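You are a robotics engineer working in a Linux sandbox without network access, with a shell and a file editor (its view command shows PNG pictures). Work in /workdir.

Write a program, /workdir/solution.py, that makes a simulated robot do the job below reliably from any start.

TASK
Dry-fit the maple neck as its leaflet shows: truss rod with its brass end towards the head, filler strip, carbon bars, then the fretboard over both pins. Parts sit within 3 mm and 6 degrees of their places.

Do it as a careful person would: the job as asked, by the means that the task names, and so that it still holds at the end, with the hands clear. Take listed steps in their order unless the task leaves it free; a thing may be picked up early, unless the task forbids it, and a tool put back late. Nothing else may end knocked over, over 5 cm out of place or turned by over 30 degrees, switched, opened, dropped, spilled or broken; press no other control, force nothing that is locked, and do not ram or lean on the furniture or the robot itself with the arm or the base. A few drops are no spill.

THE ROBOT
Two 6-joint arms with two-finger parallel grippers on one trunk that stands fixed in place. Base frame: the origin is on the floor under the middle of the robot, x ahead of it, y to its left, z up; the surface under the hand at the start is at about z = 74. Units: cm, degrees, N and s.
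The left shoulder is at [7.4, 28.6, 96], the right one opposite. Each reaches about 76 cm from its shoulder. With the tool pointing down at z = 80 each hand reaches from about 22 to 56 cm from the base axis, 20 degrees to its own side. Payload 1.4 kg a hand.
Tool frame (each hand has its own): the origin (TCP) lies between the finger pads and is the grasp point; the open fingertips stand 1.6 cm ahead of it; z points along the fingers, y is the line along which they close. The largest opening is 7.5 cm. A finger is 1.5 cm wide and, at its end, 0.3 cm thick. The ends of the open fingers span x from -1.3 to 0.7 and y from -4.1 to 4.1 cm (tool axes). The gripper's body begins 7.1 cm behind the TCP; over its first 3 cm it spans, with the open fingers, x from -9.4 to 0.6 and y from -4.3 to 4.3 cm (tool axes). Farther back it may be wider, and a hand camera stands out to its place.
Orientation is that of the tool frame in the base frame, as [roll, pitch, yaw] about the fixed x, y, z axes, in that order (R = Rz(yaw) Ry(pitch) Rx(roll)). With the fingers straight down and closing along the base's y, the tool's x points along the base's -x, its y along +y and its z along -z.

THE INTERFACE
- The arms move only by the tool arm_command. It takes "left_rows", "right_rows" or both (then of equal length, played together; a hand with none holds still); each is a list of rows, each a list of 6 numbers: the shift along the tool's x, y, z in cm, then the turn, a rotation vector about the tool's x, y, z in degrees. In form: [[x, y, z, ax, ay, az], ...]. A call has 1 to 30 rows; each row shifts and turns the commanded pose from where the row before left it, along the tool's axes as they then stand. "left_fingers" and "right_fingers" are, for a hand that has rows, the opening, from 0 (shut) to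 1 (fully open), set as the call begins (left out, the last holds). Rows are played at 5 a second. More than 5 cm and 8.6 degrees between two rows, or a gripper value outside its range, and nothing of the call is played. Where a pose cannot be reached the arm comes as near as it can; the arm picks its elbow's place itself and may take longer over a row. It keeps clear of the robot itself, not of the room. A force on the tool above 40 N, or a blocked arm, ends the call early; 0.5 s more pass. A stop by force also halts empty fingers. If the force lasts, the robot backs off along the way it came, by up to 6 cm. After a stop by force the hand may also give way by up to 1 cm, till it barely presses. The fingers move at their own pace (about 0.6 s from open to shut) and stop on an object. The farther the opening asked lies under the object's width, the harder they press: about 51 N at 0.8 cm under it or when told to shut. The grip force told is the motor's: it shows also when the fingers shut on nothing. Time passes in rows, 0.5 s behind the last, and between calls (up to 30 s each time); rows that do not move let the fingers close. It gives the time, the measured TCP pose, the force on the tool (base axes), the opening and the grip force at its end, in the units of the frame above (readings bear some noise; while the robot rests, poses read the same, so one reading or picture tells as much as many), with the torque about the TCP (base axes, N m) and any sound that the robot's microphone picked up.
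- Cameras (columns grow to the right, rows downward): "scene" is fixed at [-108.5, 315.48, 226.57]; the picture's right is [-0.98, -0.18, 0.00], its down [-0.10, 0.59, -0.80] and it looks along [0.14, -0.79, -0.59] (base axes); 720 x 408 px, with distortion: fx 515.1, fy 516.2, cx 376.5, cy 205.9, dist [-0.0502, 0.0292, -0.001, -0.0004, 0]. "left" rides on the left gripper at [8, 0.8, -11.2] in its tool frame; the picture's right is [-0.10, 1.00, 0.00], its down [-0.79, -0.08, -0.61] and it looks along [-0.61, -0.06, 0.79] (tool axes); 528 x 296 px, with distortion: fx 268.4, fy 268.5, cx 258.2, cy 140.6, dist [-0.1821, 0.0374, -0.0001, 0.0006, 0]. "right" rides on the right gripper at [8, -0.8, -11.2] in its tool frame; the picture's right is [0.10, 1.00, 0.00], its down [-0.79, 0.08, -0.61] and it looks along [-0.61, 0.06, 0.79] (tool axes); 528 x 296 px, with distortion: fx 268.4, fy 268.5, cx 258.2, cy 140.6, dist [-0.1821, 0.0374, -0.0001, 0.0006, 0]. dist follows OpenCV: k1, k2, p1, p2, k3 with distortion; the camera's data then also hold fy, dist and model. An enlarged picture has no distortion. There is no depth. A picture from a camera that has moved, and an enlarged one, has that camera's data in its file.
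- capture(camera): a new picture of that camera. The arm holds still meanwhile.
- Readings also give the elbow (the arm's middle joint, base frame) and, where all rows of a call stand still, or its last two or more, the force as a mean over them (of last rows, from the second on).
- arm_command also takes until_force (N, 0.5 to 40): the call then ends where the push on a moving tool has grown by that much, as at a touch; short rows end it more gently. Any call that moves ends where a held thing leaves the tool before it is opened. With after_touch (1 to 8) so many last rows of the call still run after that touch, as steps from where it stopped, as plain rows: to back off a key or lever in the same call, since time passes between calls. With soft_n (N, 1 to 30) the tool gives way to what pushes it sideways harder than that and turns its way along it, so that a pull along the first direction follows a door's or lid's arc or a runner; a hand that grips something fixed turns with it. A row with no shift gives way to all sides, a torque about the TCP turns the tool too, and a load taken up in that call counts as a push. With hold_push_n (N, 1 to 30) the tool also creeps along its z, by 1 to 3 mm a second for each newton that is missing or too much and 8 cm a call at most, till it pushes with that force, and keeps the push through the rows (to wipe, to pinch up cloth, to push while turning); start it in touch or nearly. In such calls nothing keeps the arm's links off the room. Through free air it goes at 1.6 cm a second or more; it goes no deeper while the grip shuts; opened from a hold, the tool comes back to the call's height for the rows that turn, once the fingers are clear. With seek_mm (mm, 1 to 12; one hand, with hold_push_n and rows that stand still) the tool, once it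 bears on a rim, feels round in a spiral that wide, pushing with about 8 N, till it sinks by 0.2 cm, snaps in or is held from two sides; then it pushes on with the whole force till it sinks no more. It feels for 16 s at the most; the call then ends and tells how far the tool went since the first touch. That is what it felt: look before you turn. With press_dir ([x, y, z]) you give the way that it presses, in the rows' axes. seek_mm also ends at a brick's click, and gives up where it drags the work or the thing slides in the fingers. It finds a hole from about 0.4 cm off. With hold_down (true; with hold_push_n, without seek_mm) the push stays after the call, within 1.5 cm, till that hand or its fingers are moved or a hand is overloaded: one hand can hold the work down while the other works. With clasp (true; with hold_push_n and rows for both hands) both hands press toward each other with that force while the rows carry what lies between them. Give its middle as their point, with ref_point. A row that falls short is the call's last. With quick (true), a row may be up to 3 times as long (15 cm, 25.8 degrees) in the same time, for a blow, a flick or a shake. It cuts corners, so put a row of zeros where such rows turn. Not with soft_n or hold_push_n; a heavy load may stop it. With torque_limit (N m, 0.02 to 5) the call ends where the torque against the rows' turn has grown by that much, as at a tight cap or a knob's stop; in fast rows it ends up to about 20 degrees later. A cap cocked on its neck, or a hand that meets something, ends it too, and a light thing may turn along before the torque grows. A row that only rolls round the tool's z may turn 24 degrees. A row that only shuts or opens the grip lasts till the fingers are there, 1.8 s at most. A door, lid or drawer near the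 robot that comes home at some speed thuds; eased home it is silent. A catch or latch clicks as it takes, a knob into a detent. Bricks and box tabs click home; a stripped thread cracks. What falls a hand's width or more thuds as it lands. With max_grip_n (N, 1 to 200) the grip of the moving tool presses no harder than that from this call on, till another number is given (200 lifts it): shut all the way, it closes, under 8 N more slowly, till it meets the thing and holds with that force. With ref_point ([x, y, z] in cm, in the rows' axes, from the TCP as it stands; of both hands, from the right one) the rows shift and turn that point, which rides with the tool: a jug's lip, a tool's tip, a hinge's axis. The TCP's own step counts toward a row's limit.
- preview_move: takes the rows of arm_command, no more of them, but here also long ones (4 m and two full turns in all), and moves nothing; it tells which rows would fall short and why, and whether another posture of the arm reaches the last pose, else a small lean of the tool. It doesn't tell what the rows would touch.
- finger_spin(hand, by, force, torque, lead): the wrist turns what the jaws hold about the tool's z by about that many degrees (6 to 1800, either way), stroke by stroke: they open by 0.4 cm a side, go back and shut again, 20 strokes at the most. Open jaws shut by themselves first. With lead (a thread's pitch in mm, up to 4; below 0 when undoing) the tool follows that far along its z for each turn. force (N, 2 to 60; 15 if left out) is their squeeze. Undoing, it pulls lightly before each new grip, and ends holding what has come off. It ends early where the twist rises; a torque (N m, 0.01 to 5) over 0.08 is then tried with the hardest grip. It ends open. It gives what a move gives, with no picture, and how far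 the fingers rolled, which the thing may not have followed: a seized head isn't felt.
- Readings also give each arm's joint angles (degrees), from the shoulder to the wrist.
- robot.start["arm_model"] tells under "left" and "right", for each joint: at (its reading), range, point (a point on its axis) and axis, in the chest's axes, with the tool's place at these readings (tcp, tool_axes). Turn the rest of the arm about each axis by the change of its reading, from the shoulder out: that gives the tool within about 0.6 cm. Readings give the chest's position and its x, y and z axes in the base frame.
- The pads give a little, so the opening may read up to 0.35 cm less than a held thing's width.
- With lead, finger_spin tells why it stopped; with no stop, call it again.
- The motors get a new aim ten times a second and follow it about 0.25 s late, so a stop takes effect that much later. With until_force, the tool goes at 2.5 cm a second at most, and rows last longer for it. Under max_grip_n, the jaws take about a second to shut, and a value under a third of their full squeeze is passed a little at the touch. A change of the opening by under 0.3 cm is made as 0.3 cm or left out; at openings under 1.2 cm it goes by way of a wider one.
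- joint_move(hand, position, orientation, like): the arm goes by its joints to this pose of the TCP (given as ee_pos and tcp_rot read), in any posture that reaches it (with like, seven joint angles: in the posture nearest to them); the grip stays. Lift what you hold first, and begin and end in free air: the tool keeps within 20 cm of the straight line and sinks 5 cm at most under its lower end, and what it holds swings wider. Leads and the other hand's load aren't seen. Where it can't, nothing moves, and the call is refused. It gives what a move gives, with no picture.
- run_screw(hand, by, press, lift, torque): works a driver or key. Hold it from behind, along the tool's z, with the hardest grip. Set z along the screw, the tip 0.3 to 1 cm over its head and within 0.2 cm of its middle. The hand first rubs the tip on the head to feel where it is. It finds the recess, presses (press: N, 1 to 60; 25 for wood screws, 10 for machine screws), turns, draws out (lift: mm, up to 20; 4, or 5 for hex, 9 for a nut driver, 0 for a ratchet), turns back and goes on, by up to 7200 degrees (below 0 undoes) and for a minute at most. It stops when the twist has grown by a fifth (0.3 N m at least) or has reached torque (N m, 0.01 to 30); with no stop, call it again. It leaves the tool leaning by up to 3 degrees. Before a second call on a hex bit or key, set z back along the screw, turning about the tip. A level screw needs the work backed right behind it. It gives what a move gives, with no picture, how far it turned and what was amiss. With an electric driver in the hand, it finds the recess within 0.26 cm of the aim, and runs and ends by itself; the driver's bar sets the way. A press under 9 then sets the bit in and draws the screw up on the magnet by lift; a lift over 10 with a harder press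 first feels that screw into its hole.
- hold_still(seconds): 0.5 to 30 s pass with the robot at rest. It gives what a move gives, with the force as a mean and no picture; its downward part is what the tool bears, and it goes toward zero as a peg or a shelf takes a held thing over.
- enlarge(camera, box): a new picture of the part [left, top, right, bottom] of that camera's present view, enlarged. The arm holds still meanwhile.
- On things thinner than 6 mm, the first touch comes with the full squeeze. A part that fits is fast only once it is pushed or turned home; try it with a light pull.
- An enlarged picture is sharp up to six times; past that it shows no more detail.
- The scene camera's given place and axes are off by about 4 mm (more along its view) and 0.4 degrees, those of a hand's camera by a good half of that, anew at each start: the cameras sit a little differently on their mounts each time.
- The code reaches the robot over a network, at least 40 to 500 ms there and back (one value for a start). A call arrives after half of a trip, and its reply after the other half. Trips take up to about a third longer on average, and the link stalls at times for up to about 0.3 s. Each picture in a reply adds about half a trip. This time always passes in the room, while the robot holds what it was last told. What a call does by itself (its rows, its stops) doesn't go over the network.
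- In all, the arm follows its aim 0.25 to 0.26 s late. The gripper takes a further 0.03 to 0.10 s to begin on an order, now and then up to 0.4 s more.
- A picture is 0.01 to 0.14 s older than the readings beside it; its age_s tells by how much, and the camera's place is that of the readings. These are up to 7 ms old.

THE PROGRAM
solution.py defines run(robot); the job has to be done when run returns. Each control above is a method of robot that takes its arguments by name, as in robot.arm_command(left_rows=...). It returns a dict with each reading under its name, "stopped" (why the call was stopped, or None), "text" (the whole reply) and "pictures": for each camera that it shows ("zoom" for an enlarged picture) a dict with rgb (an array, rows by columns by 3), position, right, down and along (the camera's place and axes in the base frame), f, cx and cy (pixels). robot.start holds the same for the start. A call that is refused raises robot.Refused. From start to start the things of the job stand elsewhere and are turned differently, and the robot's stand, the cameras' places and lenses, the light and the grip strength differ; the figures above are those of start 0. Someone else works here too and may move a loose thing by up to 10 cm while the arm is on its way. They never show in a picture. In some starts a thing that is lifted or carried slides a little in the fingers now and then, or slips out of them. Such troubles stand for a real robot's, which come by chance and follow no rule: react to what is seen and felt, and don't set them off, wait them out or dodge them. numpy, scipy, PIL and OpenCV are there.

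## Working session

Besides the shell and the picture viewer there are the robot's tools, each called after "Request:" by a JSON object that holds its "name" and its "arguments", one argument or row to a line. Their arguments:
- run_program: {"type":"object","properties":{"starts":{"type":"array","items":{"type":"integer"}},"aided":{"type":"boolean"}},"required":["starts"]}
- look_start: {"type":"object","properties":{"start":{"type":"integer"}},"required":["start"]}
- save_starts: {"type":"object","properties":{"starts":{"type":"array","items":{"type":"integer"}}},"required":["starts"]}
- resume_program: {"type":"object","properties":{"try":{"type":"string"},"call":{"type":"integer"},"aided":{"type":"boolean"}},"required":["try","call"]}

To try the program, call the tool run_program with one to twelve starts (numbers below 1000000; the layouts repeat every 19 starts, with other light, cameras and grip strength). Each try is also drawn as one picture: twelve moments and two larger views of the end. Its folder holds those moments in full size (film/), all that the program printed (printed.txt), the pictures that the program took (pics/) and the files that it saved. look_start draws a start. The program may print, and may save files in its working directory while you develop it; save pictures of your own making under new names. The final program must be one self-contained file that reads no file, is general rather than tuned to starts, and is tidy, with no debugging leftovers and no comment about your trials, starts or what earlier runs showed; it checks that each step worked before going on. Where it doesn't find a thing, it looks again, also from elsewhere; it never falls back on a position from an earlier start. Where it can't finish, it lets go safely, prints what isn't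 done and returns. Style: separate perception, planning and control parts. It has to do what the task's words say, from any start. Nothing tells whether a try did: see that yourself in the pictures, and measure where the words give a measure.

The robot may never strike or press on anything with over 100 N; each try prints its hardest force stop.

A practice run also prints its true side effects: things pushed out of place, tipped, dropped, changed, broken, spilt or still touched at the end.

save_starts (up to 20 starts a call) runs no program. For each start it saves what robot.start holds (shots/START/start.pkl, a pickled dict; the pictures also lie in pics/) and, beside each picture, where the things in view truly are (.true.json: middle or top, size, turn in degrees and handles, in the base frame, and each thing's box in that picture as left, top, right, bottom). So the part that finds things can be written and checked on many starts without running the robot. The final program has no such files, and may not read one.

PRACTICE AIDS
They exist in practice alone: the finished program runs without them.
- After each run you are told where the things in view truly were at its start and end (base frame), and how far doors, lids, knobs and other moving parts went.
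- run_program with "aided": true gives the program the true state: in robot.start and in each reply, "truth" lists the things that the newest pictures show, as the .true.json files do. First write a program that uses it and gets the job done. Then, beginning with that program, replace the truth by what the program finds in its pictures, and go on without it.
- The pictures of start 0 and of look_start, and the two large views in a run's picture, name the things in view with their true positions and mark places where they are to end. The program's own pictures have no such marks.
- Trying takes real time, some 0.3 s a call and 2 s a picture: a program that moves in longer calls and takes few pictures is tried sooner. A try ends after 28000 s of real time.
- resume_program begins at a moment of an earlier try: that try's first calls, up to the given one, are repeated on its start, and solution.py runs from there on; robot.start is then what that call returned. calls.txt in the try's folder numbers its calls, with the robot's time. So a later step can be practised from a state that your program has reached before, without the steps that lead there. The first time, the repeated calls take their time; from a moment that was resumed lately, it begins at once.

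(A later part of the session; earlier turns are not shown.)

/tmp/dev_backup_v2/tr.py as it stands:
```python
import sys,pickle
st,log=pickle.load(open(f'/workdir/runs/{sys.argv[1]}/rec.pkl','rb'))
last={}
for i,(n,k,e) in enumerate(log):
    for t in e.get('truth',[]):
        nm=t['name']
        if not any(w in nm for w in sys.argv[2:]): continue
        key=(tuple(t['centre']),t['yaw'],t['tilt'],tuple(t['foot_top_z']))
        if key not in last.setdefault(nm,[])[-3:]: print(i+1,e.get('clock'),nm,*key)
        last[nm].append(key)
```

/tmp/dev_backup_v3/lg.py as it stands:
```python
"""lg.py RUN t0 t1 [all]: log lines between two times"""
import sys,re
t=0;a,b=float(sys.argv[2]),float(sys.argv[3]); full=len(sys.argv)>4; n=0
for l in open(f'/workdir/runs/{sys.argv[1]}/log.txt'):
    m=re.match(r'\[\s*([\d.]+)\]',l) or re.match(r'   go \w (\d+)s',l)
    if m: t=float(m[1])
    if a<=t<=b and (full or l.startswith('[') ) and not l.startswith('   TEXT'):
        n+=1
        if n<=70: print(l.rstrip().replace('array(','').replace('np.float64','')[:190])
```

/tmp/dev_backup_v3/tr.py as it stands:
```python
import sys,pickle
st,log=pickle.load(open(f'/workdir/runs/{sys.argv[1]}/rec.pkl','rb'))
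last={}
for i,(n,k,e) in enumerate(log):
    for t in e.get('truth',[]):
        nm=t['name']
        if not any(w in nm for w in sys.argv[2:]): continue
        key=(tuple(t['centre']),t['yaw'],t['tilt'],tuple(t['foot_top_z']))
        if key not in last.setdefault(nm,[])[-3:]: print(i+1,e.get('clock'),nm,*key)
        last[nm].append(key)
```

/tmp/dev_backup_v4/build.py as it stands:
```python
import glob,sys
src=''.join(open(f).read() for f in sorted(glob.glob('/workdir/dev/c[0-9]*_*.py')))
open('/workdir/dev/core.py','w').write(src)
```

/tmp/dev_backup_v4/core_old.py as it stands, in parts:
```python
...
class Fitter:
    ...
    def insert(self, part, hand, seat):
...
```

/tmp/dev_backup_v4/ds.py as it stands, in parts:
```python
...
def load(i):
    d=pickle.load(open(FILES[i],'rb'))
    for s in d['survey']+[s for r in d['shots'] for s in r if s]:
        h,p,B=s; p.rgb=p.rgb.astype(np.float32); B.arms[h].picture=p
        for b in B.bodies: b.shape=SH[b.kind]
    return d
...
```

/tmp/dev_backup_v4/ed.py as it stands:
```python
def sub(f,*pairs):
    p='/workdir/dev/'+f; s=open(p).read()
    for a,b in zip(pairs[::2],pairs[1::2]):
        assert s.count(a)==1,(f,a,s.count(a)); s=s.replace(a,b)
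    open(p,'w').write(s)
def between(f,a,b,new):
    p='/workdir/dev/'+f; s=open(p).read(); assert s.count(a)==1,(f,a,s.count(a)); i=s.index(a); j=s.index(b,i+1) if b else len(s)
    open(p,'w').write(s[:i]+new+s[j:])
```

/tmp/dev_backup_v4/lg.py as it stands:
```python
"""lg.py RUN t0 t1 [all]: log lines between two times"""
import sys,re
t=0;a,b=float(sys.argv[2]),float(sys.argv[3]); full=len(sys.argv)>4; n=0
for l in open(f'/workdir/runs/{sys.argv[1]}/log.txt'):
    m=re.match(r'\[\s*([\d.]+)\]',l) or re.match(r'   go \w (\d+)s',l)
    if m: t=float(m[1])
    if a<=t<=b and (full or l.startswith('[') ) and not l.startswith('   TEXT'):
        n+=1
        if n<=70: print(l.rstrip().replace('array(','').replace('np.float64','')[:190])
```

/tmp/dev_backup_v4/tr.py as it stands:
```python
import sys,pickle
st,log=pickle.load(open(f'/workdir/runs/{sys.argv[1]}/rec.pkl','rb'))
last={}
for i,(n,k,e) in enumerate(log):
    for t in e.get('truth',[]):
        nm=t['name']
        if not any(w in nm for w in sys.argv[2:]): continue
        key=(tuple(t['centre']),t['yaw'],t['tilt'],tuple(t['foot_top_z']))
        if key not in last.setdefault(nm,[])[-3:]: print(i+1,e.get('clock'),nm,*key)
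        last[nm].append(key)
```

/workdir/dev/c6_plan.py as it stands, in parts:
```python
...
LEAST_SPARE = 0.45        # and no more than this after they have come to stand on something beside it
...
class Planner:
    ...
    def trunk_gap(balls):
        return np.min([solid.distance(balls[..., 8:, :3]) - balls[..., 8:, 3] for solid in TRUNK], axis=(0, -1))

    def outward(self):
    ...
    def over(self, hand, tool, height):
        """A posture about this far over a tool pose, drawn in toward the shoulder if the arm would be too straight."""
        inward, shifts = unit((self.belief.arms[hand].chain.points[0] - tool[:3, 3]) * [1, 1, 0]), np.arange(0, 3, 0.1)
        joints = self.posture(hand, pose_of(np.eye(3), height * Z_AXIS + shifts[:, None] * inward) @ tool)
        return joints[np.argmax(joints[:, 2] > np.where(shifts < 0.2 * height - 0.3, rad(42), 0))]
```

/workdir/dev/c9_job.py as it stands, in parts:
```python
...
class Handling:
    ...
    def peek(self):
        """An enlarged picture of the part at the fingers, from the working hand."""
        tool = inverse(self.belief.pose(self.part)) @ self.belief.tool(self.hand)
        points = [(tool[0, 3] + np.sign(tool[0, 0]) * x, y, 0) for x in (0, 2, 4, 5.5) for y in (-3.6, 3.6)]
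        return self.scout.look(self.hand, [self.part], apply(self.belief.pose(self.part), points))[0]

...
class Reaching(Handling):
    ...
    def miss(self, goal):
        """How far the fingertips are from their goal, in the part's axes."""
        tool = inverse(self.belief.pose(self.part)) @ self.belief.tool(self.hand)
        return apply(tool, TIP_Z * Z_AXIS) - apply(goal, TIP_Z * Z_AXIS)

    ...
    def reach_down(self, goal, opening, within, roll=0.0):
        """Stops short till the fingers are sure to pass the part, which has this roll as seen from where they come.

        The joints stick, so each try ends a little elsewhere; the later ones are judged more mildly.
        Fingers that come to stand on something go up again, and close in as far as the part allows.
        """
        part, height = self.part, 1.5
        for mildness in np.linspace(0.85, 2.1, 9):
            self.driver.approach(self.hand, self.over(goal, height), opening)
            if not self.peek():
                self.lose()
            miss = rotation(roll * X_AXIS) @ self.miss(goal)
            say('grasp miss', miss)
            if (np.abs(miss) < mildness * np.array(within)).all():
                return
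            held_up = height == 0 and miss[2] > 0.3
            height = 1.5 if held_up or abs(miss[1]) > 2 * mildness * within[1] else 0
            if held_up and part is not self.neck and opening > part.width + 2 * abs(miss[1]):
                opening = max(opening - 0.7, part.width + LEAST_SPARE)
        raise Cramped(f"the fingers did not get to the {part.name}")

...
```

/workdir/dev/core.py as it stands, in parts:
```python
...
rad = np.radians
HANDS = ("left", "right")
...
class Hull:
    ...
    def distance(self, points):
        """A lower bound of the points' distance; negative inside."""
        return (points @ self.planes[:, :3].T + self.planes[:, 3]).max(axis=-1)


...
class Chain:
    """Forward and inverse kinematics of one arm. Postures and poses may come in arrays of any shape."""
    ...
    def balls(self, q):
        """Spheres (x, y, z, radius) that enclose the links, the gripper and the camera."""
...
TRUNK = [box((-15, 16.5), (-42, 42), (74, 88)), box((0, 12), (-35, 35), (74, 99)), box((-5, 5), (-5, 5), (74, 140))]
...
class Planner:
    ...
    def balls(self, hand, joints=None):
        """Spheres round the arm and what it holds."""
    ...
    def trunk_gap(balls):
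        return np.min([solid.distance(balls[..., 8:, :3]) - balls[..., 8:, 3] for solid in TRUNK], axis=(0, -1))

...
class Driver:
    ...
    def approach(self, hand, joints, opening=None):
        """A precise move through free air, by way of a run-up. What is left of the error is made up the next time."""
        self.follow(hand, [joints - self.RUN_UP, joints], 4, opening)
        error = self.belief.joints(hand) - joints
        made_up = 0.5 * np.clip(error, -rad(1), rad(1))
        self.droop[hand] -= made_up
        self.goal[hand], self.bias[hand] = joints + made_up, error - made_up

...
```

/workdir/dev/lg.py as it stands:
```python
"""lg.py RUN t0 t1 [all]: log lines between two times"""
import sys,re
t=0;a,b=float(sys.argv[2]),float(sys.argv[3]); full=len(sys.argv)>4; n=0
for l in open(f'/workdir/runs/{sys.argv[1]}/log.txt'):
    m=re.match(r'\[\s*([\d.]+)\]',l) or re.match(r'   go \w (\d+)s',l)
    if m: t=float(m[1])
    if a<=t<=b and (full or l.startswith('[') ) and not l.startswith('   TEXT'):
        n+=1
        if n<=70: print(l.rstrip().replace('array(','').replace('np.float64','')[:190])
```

```bash
cd /workdir; python3 dev/lg.py 062_start2 85 280 | grep -v "see \[\|votes\|attitudes\|brass\|candid\|section" | cut -c1-150 | head -50; python3 dev/tr.py 062_start2 truss | head -24 | cut -c1-90;  python3 dev/tr.py 062_start2 bar | tail -32 | cut -c1-90
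```

```text
[ 94.3] examined [3, 3] True [ 37.44 -12.36  75.81] 4
[ 94.3] truss rod left [ 37.44 -12.36  75.81] grip [-8.08 -0.    1.25] [ 0. -5.  0.]
[104.3] grasp miss [-0.01 -0.04  1.43]
[106.8] grasp miss [0.1  0.32 0.66]
[109.9] grasp miss [-0.   -0.33  1.12]
[112.4] grasp miss [0.16 0.45 0.67]
[115.5] grasp miss [ 0.05 -0.44  1.11]
[118.0] grasp miss [0.02 0.29 0.66]
[121.2] grasp miss [-0.11 -0.45  0.84]
[123.7] grasp miss [0.33 0.46 0.68]
[126.8] grasp miss [-0.18 -0.49  0.82]
[126.8] TROUBLE the fingers did not get to the truss rod
[170.9] examined [3, 3] True [ 37.41 -12.43  75.81] 4
[170.9] truss rod right [ 37.41 -12.43  75.81] grip [7.95 0.   1.2 ] [0. 0. 0.]
[181.1] grasp miss [ 0.08 -0.    1.48]
[183.6] grasp miss [-0.02  0.68  0.5 ]
[186.3] grasp miss [ 0.09 -0.23  1.25]
[188.8] grasp miss [-0.07  0.59  0.36]
[191.7] grasp miss [ 0.08 -0.24  1.26]
[194.2] grasp miss [0.04 0.44 0.29]
[196.7] grasp miss [-0.06  0.4   0.21]
[199.3] grasp miss [-0.    0.39  0.2 ]
[201.2] thickness 0.12
[201.2] TROUBLE the truss rod is not in the fingers
[243.9] examined [3, 3] True [ 37.14 -12.43  75.82] 5
[243.9] truss rod left [ 37.14 -12.43  75.82] grip [-8.5  -0.    1.31] [  0. -20.   0.]
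[254.0] grasp miss [-0.09 -0.32  1.3 ]
[256.6] grasp miss [0.06 0.46 0.43]
[259.7] grasp miss [ 0.03 -0.28  1.13]
[262.2] grasp miss [0.06 0.39 0.41]
[265.3] grasp miss [-0.05 -0.44  1.04]
[267.8] grasp miss [0.03 0.37 0.46]
[270.9] grasp miss [-0.12 -0.42  1.03]
[273.4] grasp miss [0.04 0.42 0.48]
[276.6] grasp miss [-0.1  -0.57  1.  ]
[276.6] TROUBLE the fingers did not get to the truss rod
1 2.3 truss rod (35.5, -12.4, 75.7) -91.0 0 (75.2, 76.1)
26 34.0 truss rod (35.6, -12.4, 75.7) -91.0 0 (75.2, 76.1)
28 37.1 truss rod (35.5, -12.4, 81.1) -91.0 0 (80.5, 81.7)
33 40.2 truss rod (38.3, -11.9, 81.3) -91.0 1 (80.7, 81.9)
34 41.8 truss rod (37.1, -11.9, 75.5) -91.0 90 (75.1, 75.9)
126 194.2 truss rod (37.1, -11.9, 75.5) -91.0 90 (75.0, 75.9)
132 201.2 truss rod (36.8, -12.0, 75.5) -91.0 90 (75.0, 75.9)
134 205.6 truss rod (36.8, -12.0, 75.5) -91.0 90 (75.1, 75.9)
166 256.6 truss rod (36.8, -12.0, 75.5) -91.0 90 (75.0, 75.9)
172 265.3 truss rod (36.9, -12.0, 75.5) -91.0 90 (75.1, 75.9)
174 267.8 truss rod (36.9, -12.0, 75.5) -91.0 90 (75.0, 75.9)
219 340.1 truss rod (36.8, -11.9, 75.5) -91.0 90 (75.1, 75.9)
252 395.8 truss rod (36.8, -11.9, 75.5) -91.0 90 (75.0, 75.9)
254 398.7 truss rod (36.7, -11.9, 75.5) -91.0 90 (75.1, 75.9)
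256 401.0 truss rod (36.7, -11.9, 75.5) -91.0 90 (75.0, 75.9)
305 478.4 truss rod (36.7, -11.9, 75.5) -91.0 90 (75.0, 75.9)
317 492.7 truss rod (36.7, -11.9, 75.5) -91.0 90 (75.1, 75.9)
318 495.4 truss rod (36.5, -12.0, 75.5) -92.0 90 (75.1, 75.9)
356 556.7 truss rod (37.1, -12.2, 75.5) -92.0 90 (75.0, 75.9)
357 559.6 truss rod (37.1, -12.2, 75.5) -92.0 90 (75.1, 75.9)
393 615.2 truss rod (37.1, -12.2, 75.5) -92.0 90 (75.0, 75.9)
403 627.1 truss rod (36.6, -12.2, 75.7) -92.0 45 (75.0, 76.3)
404 628.7 truss rod (36.2, -12.2, 75.9) -92.0 22 (75.2, 76.5)
405 631.4 truss rod (36.3, -12.2, 75.7) -93.0 90 (75.0, 76.4)
731 1112.1 carbon bar (43.3, 21.6, 92.7) -29.0 165 (92.0, 93.4)
733 1114.7 carbon bar (40.7, 22.4, 91.2) -31.0 78 (87.6, 94.8)
733 1114.7 carbon bar (43.3, 21.7, 92.7) -29.0 165 (92.0, 93.5)
738 1120.8 carbon bar (40.8, 21.9, 84.1) -28.0 66 (74.0, 94.3)
738 1120.8 carbon bar (43.3, 21.7, 92.6) -29.0 167 (92.1, 93.2)
739 1124.2 carbon bar (38.1, 18.3, 84.3) -44.0 89 (74.0, 94.7)
739 1124.2 carbon bar (43.2, 21.7, 92.6) -29.0 167 (92.0, 93.1)
741 1131.4 carbon bar (36.6, 14.9, 76.1) -43.0 84 (73.7, 78.5)
741 1131.4 carbon bar (43.2, 21.7, 92.5) -29.0 166 (91.7, 93.2)
742 1132.7 carbon bar (43.2, 21.7, 92.4) -29.0 166 (91.6, 93.3)
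743 1136.8 carbon bar (50.1, -9.4, 82.4) -90.0 176 (80.8, 84.0)
744 1139.9 carbon bar (50.1, -9.4, 82.4) -90.0 176 (80.7, 84.1)
745 None carbon bar (50.1, -9.5, 82.4) -90.0 176 (80.7, 84.1)
747 None carbon bar (50.1, -9.5, 82.4) -90.0 176 (80.6, 84.1)
748 1143.6 carbon bar (50.4, -9.6, 79.1) -90.0 178 (78.1, 80.1)
751 1147.0 carbon bar (50.4, -9.6, 79.0) -90.0 178 (78.1, 80.0)
753 None carbon bar (50.4, -9.6, 79.0) -90.0 178 (78.0, 80.0)
754 1149.1 carbon bar (36.6, 14.9, 76.1) -43.0 84 (73.8, 78.5)
754 1149.1 carbon bar (50.0, -9.4, 78.6) -90.0 177 (77.4, 79.7)
757 1151.5 carbon bar (50.3, -9.6, 78.6) -90.0 178 (77.5, 79.7)
758 None carbon bar (50.3, -9.6, 78.6) -90.0 178 (77.4, 79.7)
759 None carbon bar (50.3, -9.6, 78.6) -90.0 178 (77.4, 79.8)
760 1153.7 carbon bar (36.6, 14.9, 76.1) -43.0 84 (73.7, 78.5)
760 1153.7 carbon bar (50.4, -9.6, 78.6) -90.0 177 (77.4, 79.7)
763 1155.9 carbon bar (50.4, -9.6, 78.6) -90.0 178 (77.5, 79.7)
766 1161.8 carbon bar (36.5, 14.9, 76.1) -43.0 84 (73.7, 78.5)
766 1161.8 carbon bar (50.4, -9.5, 78.1) -90.0 176 (76.4, 79.7)
769 1164.4 carbon bar (36.4, 14.9, 76.1) -44.0 84 (73.7, 78.5)
769 1164.4 carbon bar (50.3, -10.1, 77.9) -90.0 177 (76.6, 79.1)
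772 1167.0 carbon bar (50.3, -10.1, 77.2) -90.0 177 (76.5, 78.0)
775 1169.6 carbon bar (50.4, -10.1, 77.1) -90.0 176 (76.6, 77.6)
779 1173.3 carbon bar (50.4, -10.1, 76.9) -90.0 180 (76.4, 77.4)
```

```bash
cd /workdir; python3 - <<'EOF'
import pickle,numpy as np
for r in ('062_start1','062_start12'):
  st,log=pickle.load(open(f'runs/{r}/rec.pkl','rb'))
  for i,(n,k,e) in enumerate(log):
    if n=='arm_command' and 'out of reach' in e['text']:
        h='right' if 'right_rows' in k else 'left'
        print(i+1,e['clock'],len(k[h+'_rows']),e[h+'_ee_pos'],e[h+'_joint angles'],e[h+'_elbow'],[l[-110:] for l in e['text'].split('\n') if 'out of reach' in l])
EOF
grep -n "TRUNK\b\|BEAM\b" dev/c[12]*.py; grep -n "def balls" -A22 dev/c1_geom.py
```

```text
374 619.6 12 [18.78, -28.93, 97.46] [5.1, -47.4, 0.0, 134.4, 68.2, 91.8, 5.6] [-11.41, -31.51, 113.91] ["hed as far as the arm can: row 9 (row 9: the arm would meet the robot's body; short by 0.5 cm and 2.0 degrees)"]
462 771.2 30 [13.86, -10.16, 106.14] [78.4, 25.2, 0.0, 54.7, 78.9, 89.8, 4.3] [8.71, 17.01, 119.89] ['oached as far as the arm can: row 2 (row 2: the arm would meet the other arm; short by 0.8 cm and 1.0 degrees)']
463 772.7 22 [14.16, -10.03, 106.34] [77.7, 24.9, 0.0, 54.7, 78.9, 89.4, 4.9] [8.79, 17.18, 120.01] ['oached as far as the arm can: row 2 (row 2: the arm would meet the other arm; short by 0.5 cm and 1.0 degrees)']
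464 774.1 13 [33.43, -19.11, 83.39] [23.4, 22.1, 0.0, 112.7, 45.0, 88.1, -19.3] [16.91, -25.3, 120.5] ['oached as far as the arm can: row 1 (row 1: the arm would meet the other arm; short by 1.1 cm and 2.0 degrees)']
493 826.0 9 [18.15, -30.51, 96.67] [-1.3, -43.8, 0.0, 134.4, 70.1, 93.6, 10.8] [-10.3, -29.61, 115.0] ["hed as far as the arm can: row 7 (row 7: the arm would meet the robot's body; short by 0.3 cm and 4.0 degrees)"]
501 847.1 10 [17.94, -31.08, 96.94] [-6.4, -45.9, 0.0, 134.6, 70.3, 91.3, 8.4] [-10.83, -28.08, 114.39] ["hed as far as the arm can: row 7 (row 7: the arm would meet the robot's body; short by 0.1 cm and 3.0 degrees)"]
509 867.9 11 [17.81, -31.18, 96.95] [-7.2, -46.2, 0.0, 134.6, 70.4, 90.9, 7.5] [-10.91, -27.8, 114.29] ["hed as far as the arm can: row 8 (row 8: the arm would meet the robot's body; short by 0.2 cm and 4.0 degrees)"]
517 889.2 11 [17.95, -31.07, 96.84] [-6.3, -45.8, 0.0, 134.7, 70.1, 91.4, 8.4] [-10.82, -28.1, 114.41] ["hed as far as the arm can: row 8 (row 8: the arm would meet the robot's body; short by 0.2 cm and 4.0 degrees)"]
219 318.9 7 [19.39, -23.62, 92.96] [24.4, -27.5, 0.0, 135.8, 61.9, 92.6, 13.4] [-3.31, -34.2, 119.41] ["hed as far as the arm can: row 6 (row 6: the arm would meet the robot's body; short by 0.5 cm and 1.0 degrees)"]
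dev/c2_models.py:156:BEAM = box((-15, BEAM_FRONT), (-41.5, 41.5), (79.5, 86.6))
dev/c2_models.py:157:TRUNK = [box((-15, 16.5), (-42, 42), (74, 88)), box((0, 12), (-35, 35), (74, 99)), box((-5, 5), (-5, 5), (74, 140))]
176:    def balls(self, q):
177-        """Spheres (x, y, z, radius) that enclose the links, the gripper and the camera."""
178-        tool, p, _ = self.links(q)
179-        along = np.r_[np.linspace(1, 3, 11), 4]
180-        links = np.maximum(1 - np.abs(along[:, None] - np.arange(6)), 0) @ p
181-        centres = np.concatenate([links, apply(tool, self.HAND_BALLS[:, :3])], axis=-2)
182-        radii = np.broadcast_to(np.r_[[4.5] * self.LINK_BALLS, self.HAND_BALLS[:, 3]], centres.shape[:-1])
183-        return np.concatenate([centres, radii[..., None]], axis=-1)
184-
185-
186-def clearance(balls, others):
187-    """The least gap between each set of spheres and the other spheres."""
188-    others = others.reshape(-1, 4)
189-    squares = (balls[..., None, :3] ** 2).sum(axis=-1) + (others[:, :3] ** 2).sum(axis=1) - 2 * balls[..., :3] @ others[:, :3].T
190-    return (np.sqrt(np.abs(squares)) - balls[..., 3:] - others[:, 3]).min(axis=(-2, -1))
191-
192-
193-def pointing_down(facing, lean=0.0, roll=0.0):
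194-    """A tool orientation: the camera faces this heading, the fingers lean toward it and roll round it."""
195-    turns = [rotation(np.multiply.outer(*pair)) for pair in ((facing, Z_AXIS), (roll, X_AXIS), (lean, -Y_AXIS))]
196-    return turns[0] @ turns[1] @ turns[2] @ np.diag([-1.0, 1, -1])
197-
198-
```

```bash
cd /workdir; cat > dev/body.py <<'EOF'
import pickle,glob,sys,numpy as np
sys.path.insert(0,'/workdir/dev')
from core import *
np.set_printoptions(suppress=True,precision=1,linewidth=200)
ok=[];bad=[]
for d in sorted(glob.glob('/workdir/runs/0[4-6]*_start*')):
    try: st,log=pickle.load(open(d+'/rec.pkl','rb'))
    except Exception: continue
    ch={h:Chain(st,h) for h in HANDS}
    for n,k,e in log:
        if n!='arm_command': continue
        h='right' if 'right_rows' in k else 'left'; q=rad(e[h+'_joint angles'])[Chain.MOVING]
        g=float(Planner.trunk_gap(ch[h].balls(q)))
        row=[*np.degrees(q),*e[h+'_ee_pos'],g,h=='right']
        (bad if "meet the robot's body" in e['text'] else ok).append(row)
pickle.dump((np.array(ok),np.array(bad)),open('/tmp/body.pkl','wb'))
ok,bad=np.array(ok),np.array(bad)
print(len(ok),len(bad)); print(bad)
print(np.degrees(ch['right'].low),np.degrees(ch['right'].high))
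for lo in (120,125,128,130,132,134,136,138): print(lo,(ok[:,2]>lo).sum())
print(ok[ok[:,2]>131][:30])
EOF
python3 dev/body.py; grep -h "thickness" runs/06[0-2]*/log.txt runs/05[5-9]*/log.txt | awk '{print $NF}' | sort | uniq -c | tr '\n' ';'; python3 dev/lg.py 062_start2 1070 1090 | cut -c1-150
```

```text
18666 15
[[-22.6 -31.3 130.4  80.3  80.7 -58.3  16.1 -35.3  96.1   0.2   1. ]
 [  1.6 -43.8 134.   70.4  89.1  -1.2  18.1 -29.5  96.9   2.4   1. ]
 [  3.1 -48.4 136.7  70.7  89.2 -14.4  17.2 -30.3  96.3   1.5   1. ]
 [-10.9 -42.9 134.3  64.6  89.6   0.6  20.2 -32.5  97.    2.5   1. ]
 [-10.1 -42.6 134.4  64.7  89.5   1.1  20.2 -32.3  96.9   2.5   1. ]
 [-10.4 -42.3 134.3  64.3  89.8   1.4  20.3 -32.5  96.9   2.5   1. ]
 [ 10.4 -43.8 137.   71.9  97.6  18.5  16.6 -28.9  95.4   1.    1. ]
 [-22.3 -32.6 132.6  78.8  80.2 -66.7  16.4 -35.5  95.4  -0.1   1. ]
 [-21.9 -37.1 135.   80.1  76.9 -87.1  16.7 -34.9  95.   -0.8   1. ]
 [  5.1 -47.4 134.4  68.2  91.8   5.6  18.8 -28.9  97.5   2.8   1. ]
 [ -1.3 -43.8 134.4  70.1  93.6  10.8  18.1 -30.5  96.7   2.2   1. ]
 [ -6.4 -45.9 134.6  70.3  91.3   8.4  17.9 -31.1  96.9   2.3   1. ]
 [ -7.2 -46.2 134.6  70.4  90.9   7.5  17.8 -31.2  97.    2.4   1. ]
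 [ -6.3 -45.8 134.7  70.1  91.4   8.4  17.9 -31.1  96.8   2.3   1. ]
 [ 24.4 -27.5 135.8  61.9  92.6  13.4  19.4 -23.6  93.    1.2   1. ]]
[-145.  -85.   24.  -85.    5. -115.] [170. 115. 172.  85. 175. 115.]
120 2778
125 1877
128 1370
130 1141
132 932
134 740
136 571
138 432
[[ 31.    3.5 131.9  18.4  90.2   4.1  33.1  13.4  85.6   2.4   0. ]
 [ 41.6   1.9 134.1  19.4  95.4  14.   29.1  10.2  85.3   1.5   0. ]
 [ 36.9   4.8 137.2   2.6  93.9   9.3  33.8   9.7  84.5   2.1   0. ]
 [ 10.7  25.6 132.7  13.6  63.  103.2  35.2 -12.9  79.3   9.9   1. ]
 [ 10.4  28.5 133.5  10.6  63.3 103.2  34.9 -13.2  77.7   9.6   1. ]
 [ 10.3  28.5 133.4  10.9  63.5 103.2  35.  -13.3  77.7   9.6   1. ]
 [ 10.7  28.4 134.   10.   63.8 103.5  34.8 -13.2  77.6   9.4   1. ]
 [ 10.9  28.3 134.   10.   64.1 104.   34.8 -13.2  77.5   9.4   1. ]
 [ 11.   16.4 131.3  24.8  64.2 104.2  34.7 -13.2  83.6   9.3   1. ]
 [ 29.3   3.6 134.3  23.   95.3  13.1  31.1 -16.6  84.1   1.4   1. ]
 [ 39.3  -2.1 136.9  17.7  91.3   7.5  29.   10.9  86.1   1.8   0. ]
 [ -0.8  -1.4 131.1  43.8  91.4   4.1  28.4 -30.4  87.    3.9   1. ]
 [ -1.    0.5 132.5  47.   91.3  -2.1  25.9 -30.9  86.1   2.6   1. ]
 [ 41.7  -4.8 138.9  18.   90.8   6.5  27.4  10.6  86.2   2.    0. ]
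 [ 37.6  16.3 133.7  19.5  77.1 -42.7  27.8 -12.2  78.7   3.4   1. ]
 [ 37.9  19.2 134.6  16.3  77.5 -42.5  27.6 -12.3  77.1   3.3   1. ]
 [ 37.9  19.2 134.7  16.   77.5 -42.3  27.6 -12.3  77.1   3.3   1. ]
 [ 19.9   1.4 132.1   8.7  89.3   2.7  39.5  17.4  88.2   6.9   0. ]
 [ 12.9   4.1 133.3   6.3  77.  -15.4  40.1  19.5  86.6   8.9   0. ]
 [  1.   -3.1 135.5  38.4  99.3  31.8  28.9 -30.   85.8   4.5   1. ]
 [ 15.1  -3.8 136.6  10.4  78.2 -13.5  37.4  19.   88.4   6.2   0. ]
 [ 13.9  -1.4 139.3   6.1  77.4 -14.6  37.2  19.6  86.4   6.1   0. ]
 [-23.8 -37.  131.8  82.1  85.8  98.1  20.1 -30.1  97.4   1.4   1. ]
 [-45.7 -15.4 142.3  36.2  85.2 -15.9  20.9 -45.   87.3   1.3   1. ]
 [-28.6 -33.4 131.6  79.7  84.4  97.   21.1 -31.5  97.    0.9   1. ]
 [-33.5  -7.8 136.6  38.5  92.   10.7  24.7 -42.1  87.1   2.    1. ]
 [  7.6   3.2 135.5  21.7 103.9 -41.2  35.3 -33.   85.2   6.    1. ]
 [ 23.   22.  131.4  26.4  89.2 -60.2  31.4 -23.1  77.2   7.    1. ]
 [ 23.3  22.  131.4  26.4  89.6 -60.1  31.4 -23.1  77.2   7.    1. ]
 [  1.3   6.8 135.1  37.5  84.2  99.   31.7 -23.4  83.1   6.1   1. ]]
      7 0.12;     13 0.48;     27 0.49;     27 0.50;     17 0.51;      7 0.52;      3 0.53;      1 0.54;      2 0.56;      2 0.57;     16 0.58;     20 0.59;     22 0.60;     16 0.61;     14 0.62;     27 0.63;     17 0.64;      7 0.65;      1 0.66;      2 0.93;      2 0.94;      1 0.95;      5 0.96;      2 0.97;      2 0.98;      1 0.99;      1 1.01;      1 1.85;      1 5.14;      1 5.20;      1 5.24;      2 5.29;      5 5.30;      9 5.31;     14 5.32;      8 5.33;      7 5.34;      1 5.35;      1 5.36;      3 5.37;      1 5.38;      1 5.39;      1 5.42;      1 5.47;[1076.0] see [3, 2, 3]
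[1080.0] grasp miss [0.26 0.12 1.5 ]
[1082.5] grasp miss [-0.    0.06 -0.  ]
[1084.4] thickness 0.96
[1087.5] see [3, 2, 3]
[1087.5] first carbon bar in hand 0.84 [-0.   -0.03 -0.04] [ 0.07 -0.55  0.07]
[1087.5] PASS first carbon bar right True
[1087.5] pass options 100 1445 [ 2.54  2.53  0.87  0.86  4.29  4.28  3.45  3.44  1.87  1.87 -0.67 -0.68  0.25  0.24  1.93  1.92  0.94  0.93  2.62  2.6
```

```bash
cd /workdir; python3 dev/lg.py 062_start2 1040 1076 | cut -c1-150; sed -n 108,175p dev/c1_geom.py; python3 - <<'EOF'
import pickle,sys,numpy as np
sys.path.insert(0,'/workdir/dev')
from core import *
np.set_printoptions(suppress=True,precision=1,linewidth=200)
ok,bad=pickle.load(open('/tmp/body.pkl','rb'))
st,_=pickle.load(open('runs/062_start1/rec.pkl','rb'))
ch={h:Chain(st,h) for h in HANDS}
def f(A):
    out=[]
    for r in A:
        b=ch[HANDS[int(r[-1])]].balls(rad(r[:6]))
        H=b[12:]; L=b[:5]
        D=np.linalg.norm(H[:,None,:3]-L[None,:,:3],axis=2)-H[:,3:]
        out.append(D.min(axis=0))
    return np.array(out)
B=f(bad); O=f(ok[ok[:,2]>115])
print(B); print(np.percentile(O,[0,.1,.5,1,5,20],axis=0))
EOF
```

```text
[1043.3] candidates [(0.14, [ 39.3, -14.6,  76.1])), (-0.02, [ 37.3, -11.4,  76.1])), (-2.17, [ 45.9, -53.8,  76.1]))]
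[1059.2]    votes 10.469318389892578
[1059.2]    section -90 [41.25 -7.84 74.82] [ 38.19 -21.53  75.78] 10.5
[1063.1]    attitudes [32.7]
[1069.5] examined [3, 3] True [ 39.93 -14.26  75.42] -2
[1069.5] first carbon bar right [ 39.93 -14.26  75.42] grip [7.95 0.   1.22] [0. 0. 0.]
[1076.0] see [3, 2, 3]
    LEVEL = rad([0, 0, 90, 0, 90, 0])  # the upper arm stands upright, and the forearm and the tool point ahead
    MASSES = np.array([0, 1.47, 0.98, 0.46, 0.4, 0.8])
    LINK_BALLS, BALLS = 12, 21          # so many spheres enclose the links, and so many the whole arm
    HAND_BALLS = np.array([(-4.5, 0, -14, 4.5), (-4.5, -3.5, -8.5, 5), (-4.5, 3.5, -8.5, 5), (3, 0, -12.5, 3),
                           (8, 0, -12, 3.2), (-1.2, -3.3, -2.5, 2.8), (-1.2, 3.3, -2.5, 2.8), (0, -3, 0.5, 1.5),
                           (0, 3, 0.5, 1.5)])

    def __init__(self, start, hand):
        model = start["arm_model"][hand]
        chest = frame(start["chest position"], Rotation.from_matrix(np.transpose(start["chest axes"])).as_matrix())
        self.low, self.high = (rad(model["range"])[self.MOVING] + rad([3, -3])).T
        self.low[2] = max(self.low[2], rad(24))  # the elbow stays on one side of its straight position
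        self.home = rad(model["at"])[self.MOVING]
        self.points = apply(chest, model["point"])[self.MOVING]
        self.axes = unit(np.array(model["axis"])[self.MOVING]) @ chest[:3, :3].T
        self.tool = chest @ frame(model["tcp"], Rotation.from_matrix(np.transpose(model["tool_axes"])).as_matrix())
        self.tool, self.points, self.axes = self.links(self.LEVEL)
        self.home = self.LEVEL

    def links(self, q):
        """The tool's pose, and a point and the direction of each joint's axis."""
        turns = rotation((q - self.home)[..., None] * self.axes)
        pose, points, axes = np.broadcast_to(np.eye(4), (*q.shape[:-1], 4, 4)), [], []
        for joint, (point, axis) in enumerate(zip(self.points, self.axes)):
            points.append(pose[..., :3, :3] @ point + pose[..., :3, 3])
            axes.append(pose[..., :3, :3] @ axis)
            pose = pose @ turned_about(point, turns[..., joint, :, :])
        return pose @ self.tool, np.stack(points, axis=-2), np.stack(axes, axis=-2)

    def forward(self, q):
        return self.links(q)[0]

    def twists(self, q):
        """The tool's twist, about the base's origin, for each joint."""
        _, points, axes = self.links(q)
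        return np.c_[np.cross(points, axes), axes].T

    def inverse(self, tool):
        """The posture for a tool pose, in closed form; NaN where the arm is too short."""
        p, axes = self.points, self.axes
        wrist = p[5] + (p[4] - p[5]) @ axes[5] * axes[5]
        upper, fore, last = (complex(*(b - a)[::2]) for a, b in ((p[1], p[2]), (p[2], p[3]), (p[3], wrist)))
        goal = tool[..., :3, :3] @ apply(inverse(self.tool), wrist) + tool[..., :3, 3] - p[0]
        yaw = np.arctan2(goal[..., 1], goal[..., 0])
        turn = rotation(-yaw[..., None] * Z_AXIS) @ tool[..., :3, :3]
        pitch, swing = np.arctan2(turn[..., 2, 2], turn[..., 0, 2]), np.arcsin(np.clip(turn[..., 1, 2], -1, 1))
        reach = (np.hypot(goal[..., 0], goal[..., 1]) + 1j * goal[..., 2] - complex(*(p[1] - p[0])[::2])
                 - last * np.exp(1j * pitch))
        cosine = (abs(reach) ** 2 - abs(upper) ** 2 - abs(fore) ** 2) / (2 * abs(upper * fore))
        bend = np.arccos(np.where(np.abs(cosine) <= 1, cosine, np.nan))
        elbow = bend + np.angle(fore / upper)
        shoulder = np.angle((upper + fore * np.exp(-1j * elbow)) * np.conj(reach))
        roll = np.arctan2(turn[..., 1, 0], turn[..., 1, 1])
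        signs = np.sign([axes[0, 2], 1, 1, 1, axes[4, 2], axes[5, 0]])
        angles = np.stack([yaw, shoulder, elbow, -pitch - shoulder - elbow, swing, roll], axis=-1)
        return self.LEVEL + signs * ((angles + np.pi) % (2 * np.pi) - np.pi)

    def room(self, q):
        """How far each joint is from its nearer limit; negative beyond it."""
        return np.nan_to_num(np.minimum(q - self.low, self.high - q), nan=-1)

    def weight_torques(self, q):
        tool, p, axes = self.links(q)
        centres = np.concatenate([(p[..., :-1, :] + p[..., 1:, :]) / 2, (2 * p[..., 5:, :] + tool[..., None, :3, 3]) / 3], -2)
        carried = np.triu(np.tile(self.MASSES, (6, 1)))
        levers = carried @ centres - carried.sum(axis=1)[:, None] * p
        return (axes * np.cross(levers, -0.0981 * Z_AXIS)).sum(axis=-1)

[[ 5.1  7.3  9.5 12.7 16.7]
 [ 6.4  2.9  3.   6.5 11.2]
 [ 6.3  3.   3.4  7.  11.6]
 [ 5.5  3.   4.3  8.2 12.9]
 [ 5.5  2.9  4.2  8.1 12.9]
 [ 5.5  3.   4.4  8.3 13. ]
 [ 6.1  2.9  3.4  7.1 11.8]
 [ 4.7  7.1  9.1 12.5 16.7]
 [ 3.9  5.5  7.8 11.5 15.9]
 [ 6.   2.9  3.5  7.2 11.9]
 [ 6.4  3.1  3.5  7.  11.6]
 [ 6.4  3.   3.2  6.7 11.4]
 [ 6.4  2.9  3.1  6.7 11.3]
 [ 6.3  3.   3.2  6.8 11.4]
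 [ 5.3  3.5  5.5  9.5 14.2]]
[[ 3.8  3.1  3.1  5.3  8.9]
 [ 5.2  3.7  4.3  5.7  9.2]
 [ 5.9  5.8  5.4  6.9 10.1]
 [ 6.3  6.4  5.9  7.9 11.7]
 [ 8.4  8.   8.4 10.5 14.1]
 [13.1 13.9 15.8 18.7 22.5]]
```

```bash
cd /workdir/dev; PYTHONPATH=. python3 - <<'EOF'
from ed import *
sub('c9_job.py','''            if held_up and part is not self.neck and opening > part.width + 2 * abs(miss[1]):
                opening = max(opening - 0.7, part.width + LEAST_SPARE)
''','''            if held_up:
                self.driver.droop[self.hand] = droop
                opening = opening if part is self.neck else min(opening, max(opening - 0.7, part.width + LEAST_SPARE))
''')
sub('c9_job.py','''            self.driver.approach(self.hand, self.over(goal, height), opening)
            if not self.peek():''','''            droop = self.driver.droop[self.hand].copy()
            self.driver.approach(self.hand, self.over(goal, height), opening)
            if not self.peek():''')
sub('c6_plan.py','''        return np.min([solid.distance(balls[..., 8:, :3]) - balls[..., 8:, 3] for solid in TRUNK], axis=(0, -1))
''','''        """How far the forearm and all beyond it stay from the trunk, and the hand from its own shoulder."""
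        hand = balls[..., Chain.LINK_BALLS:Chain.BALLS, None, :]
        folded = np.linalg.norm(hand[..., :3] - balls[..., None, :3, :3], axis=-1) - hand[..., 3] - 7
        gaps = [solid.distance(balls[..., 8:, :3]) - balls[..., 8:, 3] for solid in TRUNK]
        return np.minimum(np.min(gaps, axis=(0, -1)), folded.min(axis=(-2, -1)))
''')
EOF
cd ..; python3 dev/build.py; cat dev/lay.py | head -40; python3 dev/lay.py 2>&1 | tail -22 | cut -c1-200
```

```text
import sys; sys.path.insert(0,'/workdir/dev')
from harness import *
import json,glob
def layout(s):
    st=pickle.load(open(f'/workdir/shots/{s}/start.pkl','rb')); L=[]
    for f in glob.glob(f'/workdir/shots/{s}/pics/*.true.json'):
        d=json.load(open(f)); L+=d if isinstance(d,list) else d.get('things',d)
    get=lambda n:[t for t in L if t['name']==n]
    class R: start=st
    F=Fitter(R)
    if get('bushing block'): b=get('bushing block')[0]; N=frame((*b['centre'][:2],77.4),rad(b['yaw'])*Z_AXIS)@frame((43.5,17.5,0))
    else: b=get('slotted fretboard')[0]; N=frame((*b['centre'][:2],77.4),rad(round(b['yaw']/45)*45)*Z_AXIS)@frame((-3,-11,0)); print('(guessed)')
    F.belief.put(F.neck,N,np.ones(6))
    t=get('slotted fretboard')[0]; F.belief.put(F.parts[-1],frame((*t['centre'][:2],75.8),rad(t['yaw'])*Z_AXIS),np.ones(6))
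    return F,get
def desc(F,h,T,g):
    if h is None: return 'none'
    q=F.planner.posture(h,T@g); R=g[:3,:3]
    return '%s x%.1f roll %.1f lean %.0f yaw %.0f q %s'%(h[0],apply(g,TIP_Z*Z_AXIS)[0],np.degrees(np.arcsin(R[2,1])),-np.degrees(np.arcsin(R[2,0])),np.degrees(np.arctan(R[0,1]/R[1,1])),np.degrees(q).round().astype(int))
```

```bash
cd /workdir; cat dev/final.py; cat dev/build.py; cat dev/sol_stub.py; wc -l dev/c*.py; cat dev/drop.json
```

```text
"""Builds the self-contained solution: python3 dev/final.py [out]"""
import glob,re,sys,ast
src=''.join(open(f).read() for f in sorted(glob.glob('/workdir/dev/c[0-9]*_*.py')))
lines=[l for l in src.split('\n') if not re.match(r'\s*(say|tell)\(',l)]
src='\n'.join(lines)
assert not re.search(r'\b(say|tell|caller)\(',src)
ast.parse(src)
open(sys.argv[1] if len(sys.argv)>1 else '/workdir/solution.py','w').write(src)
print(len(lines),'lines; longest',max(map(len,lines)))
import glob,sys
src=''.join(open(f).read() for f in sorted(glob.glob('/workdir/dev/c[0-9]*_*.py')))
open('/workdir/dev/core.py','w').write(src)
import sys; sys.path.insert(0,'/workdir/dev')
from harness import *
def job(robot):
    Fitter(robot).run()
def run(robot): main(robot,job)
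if __name__=='__main__': main(Replay(sys.argv[1]+'/rec.pkl'),job,'/workdir/v/dbg')
   200 dev/c1_geom.py
   159 dev/c2_models.py
   172 dev/c3_vision.py
   295 dev/c4_belief.py
   247 dev/c5_find.py
   368 dev/c6_plan.py
   174 dev/c7_control.py
   328 dev/c8_survey.py
   684 dev/c9_job.py
    16 dev/cc.py
    19 dev/collect.py
  2627 dev/core.py
  1272 dev/core_old.py
  6561 total
{"seed":11,"attempts":9,"parts":[0,1,2],"lift":0.1,"stop":1,"f":[0.08,0.25]}
```

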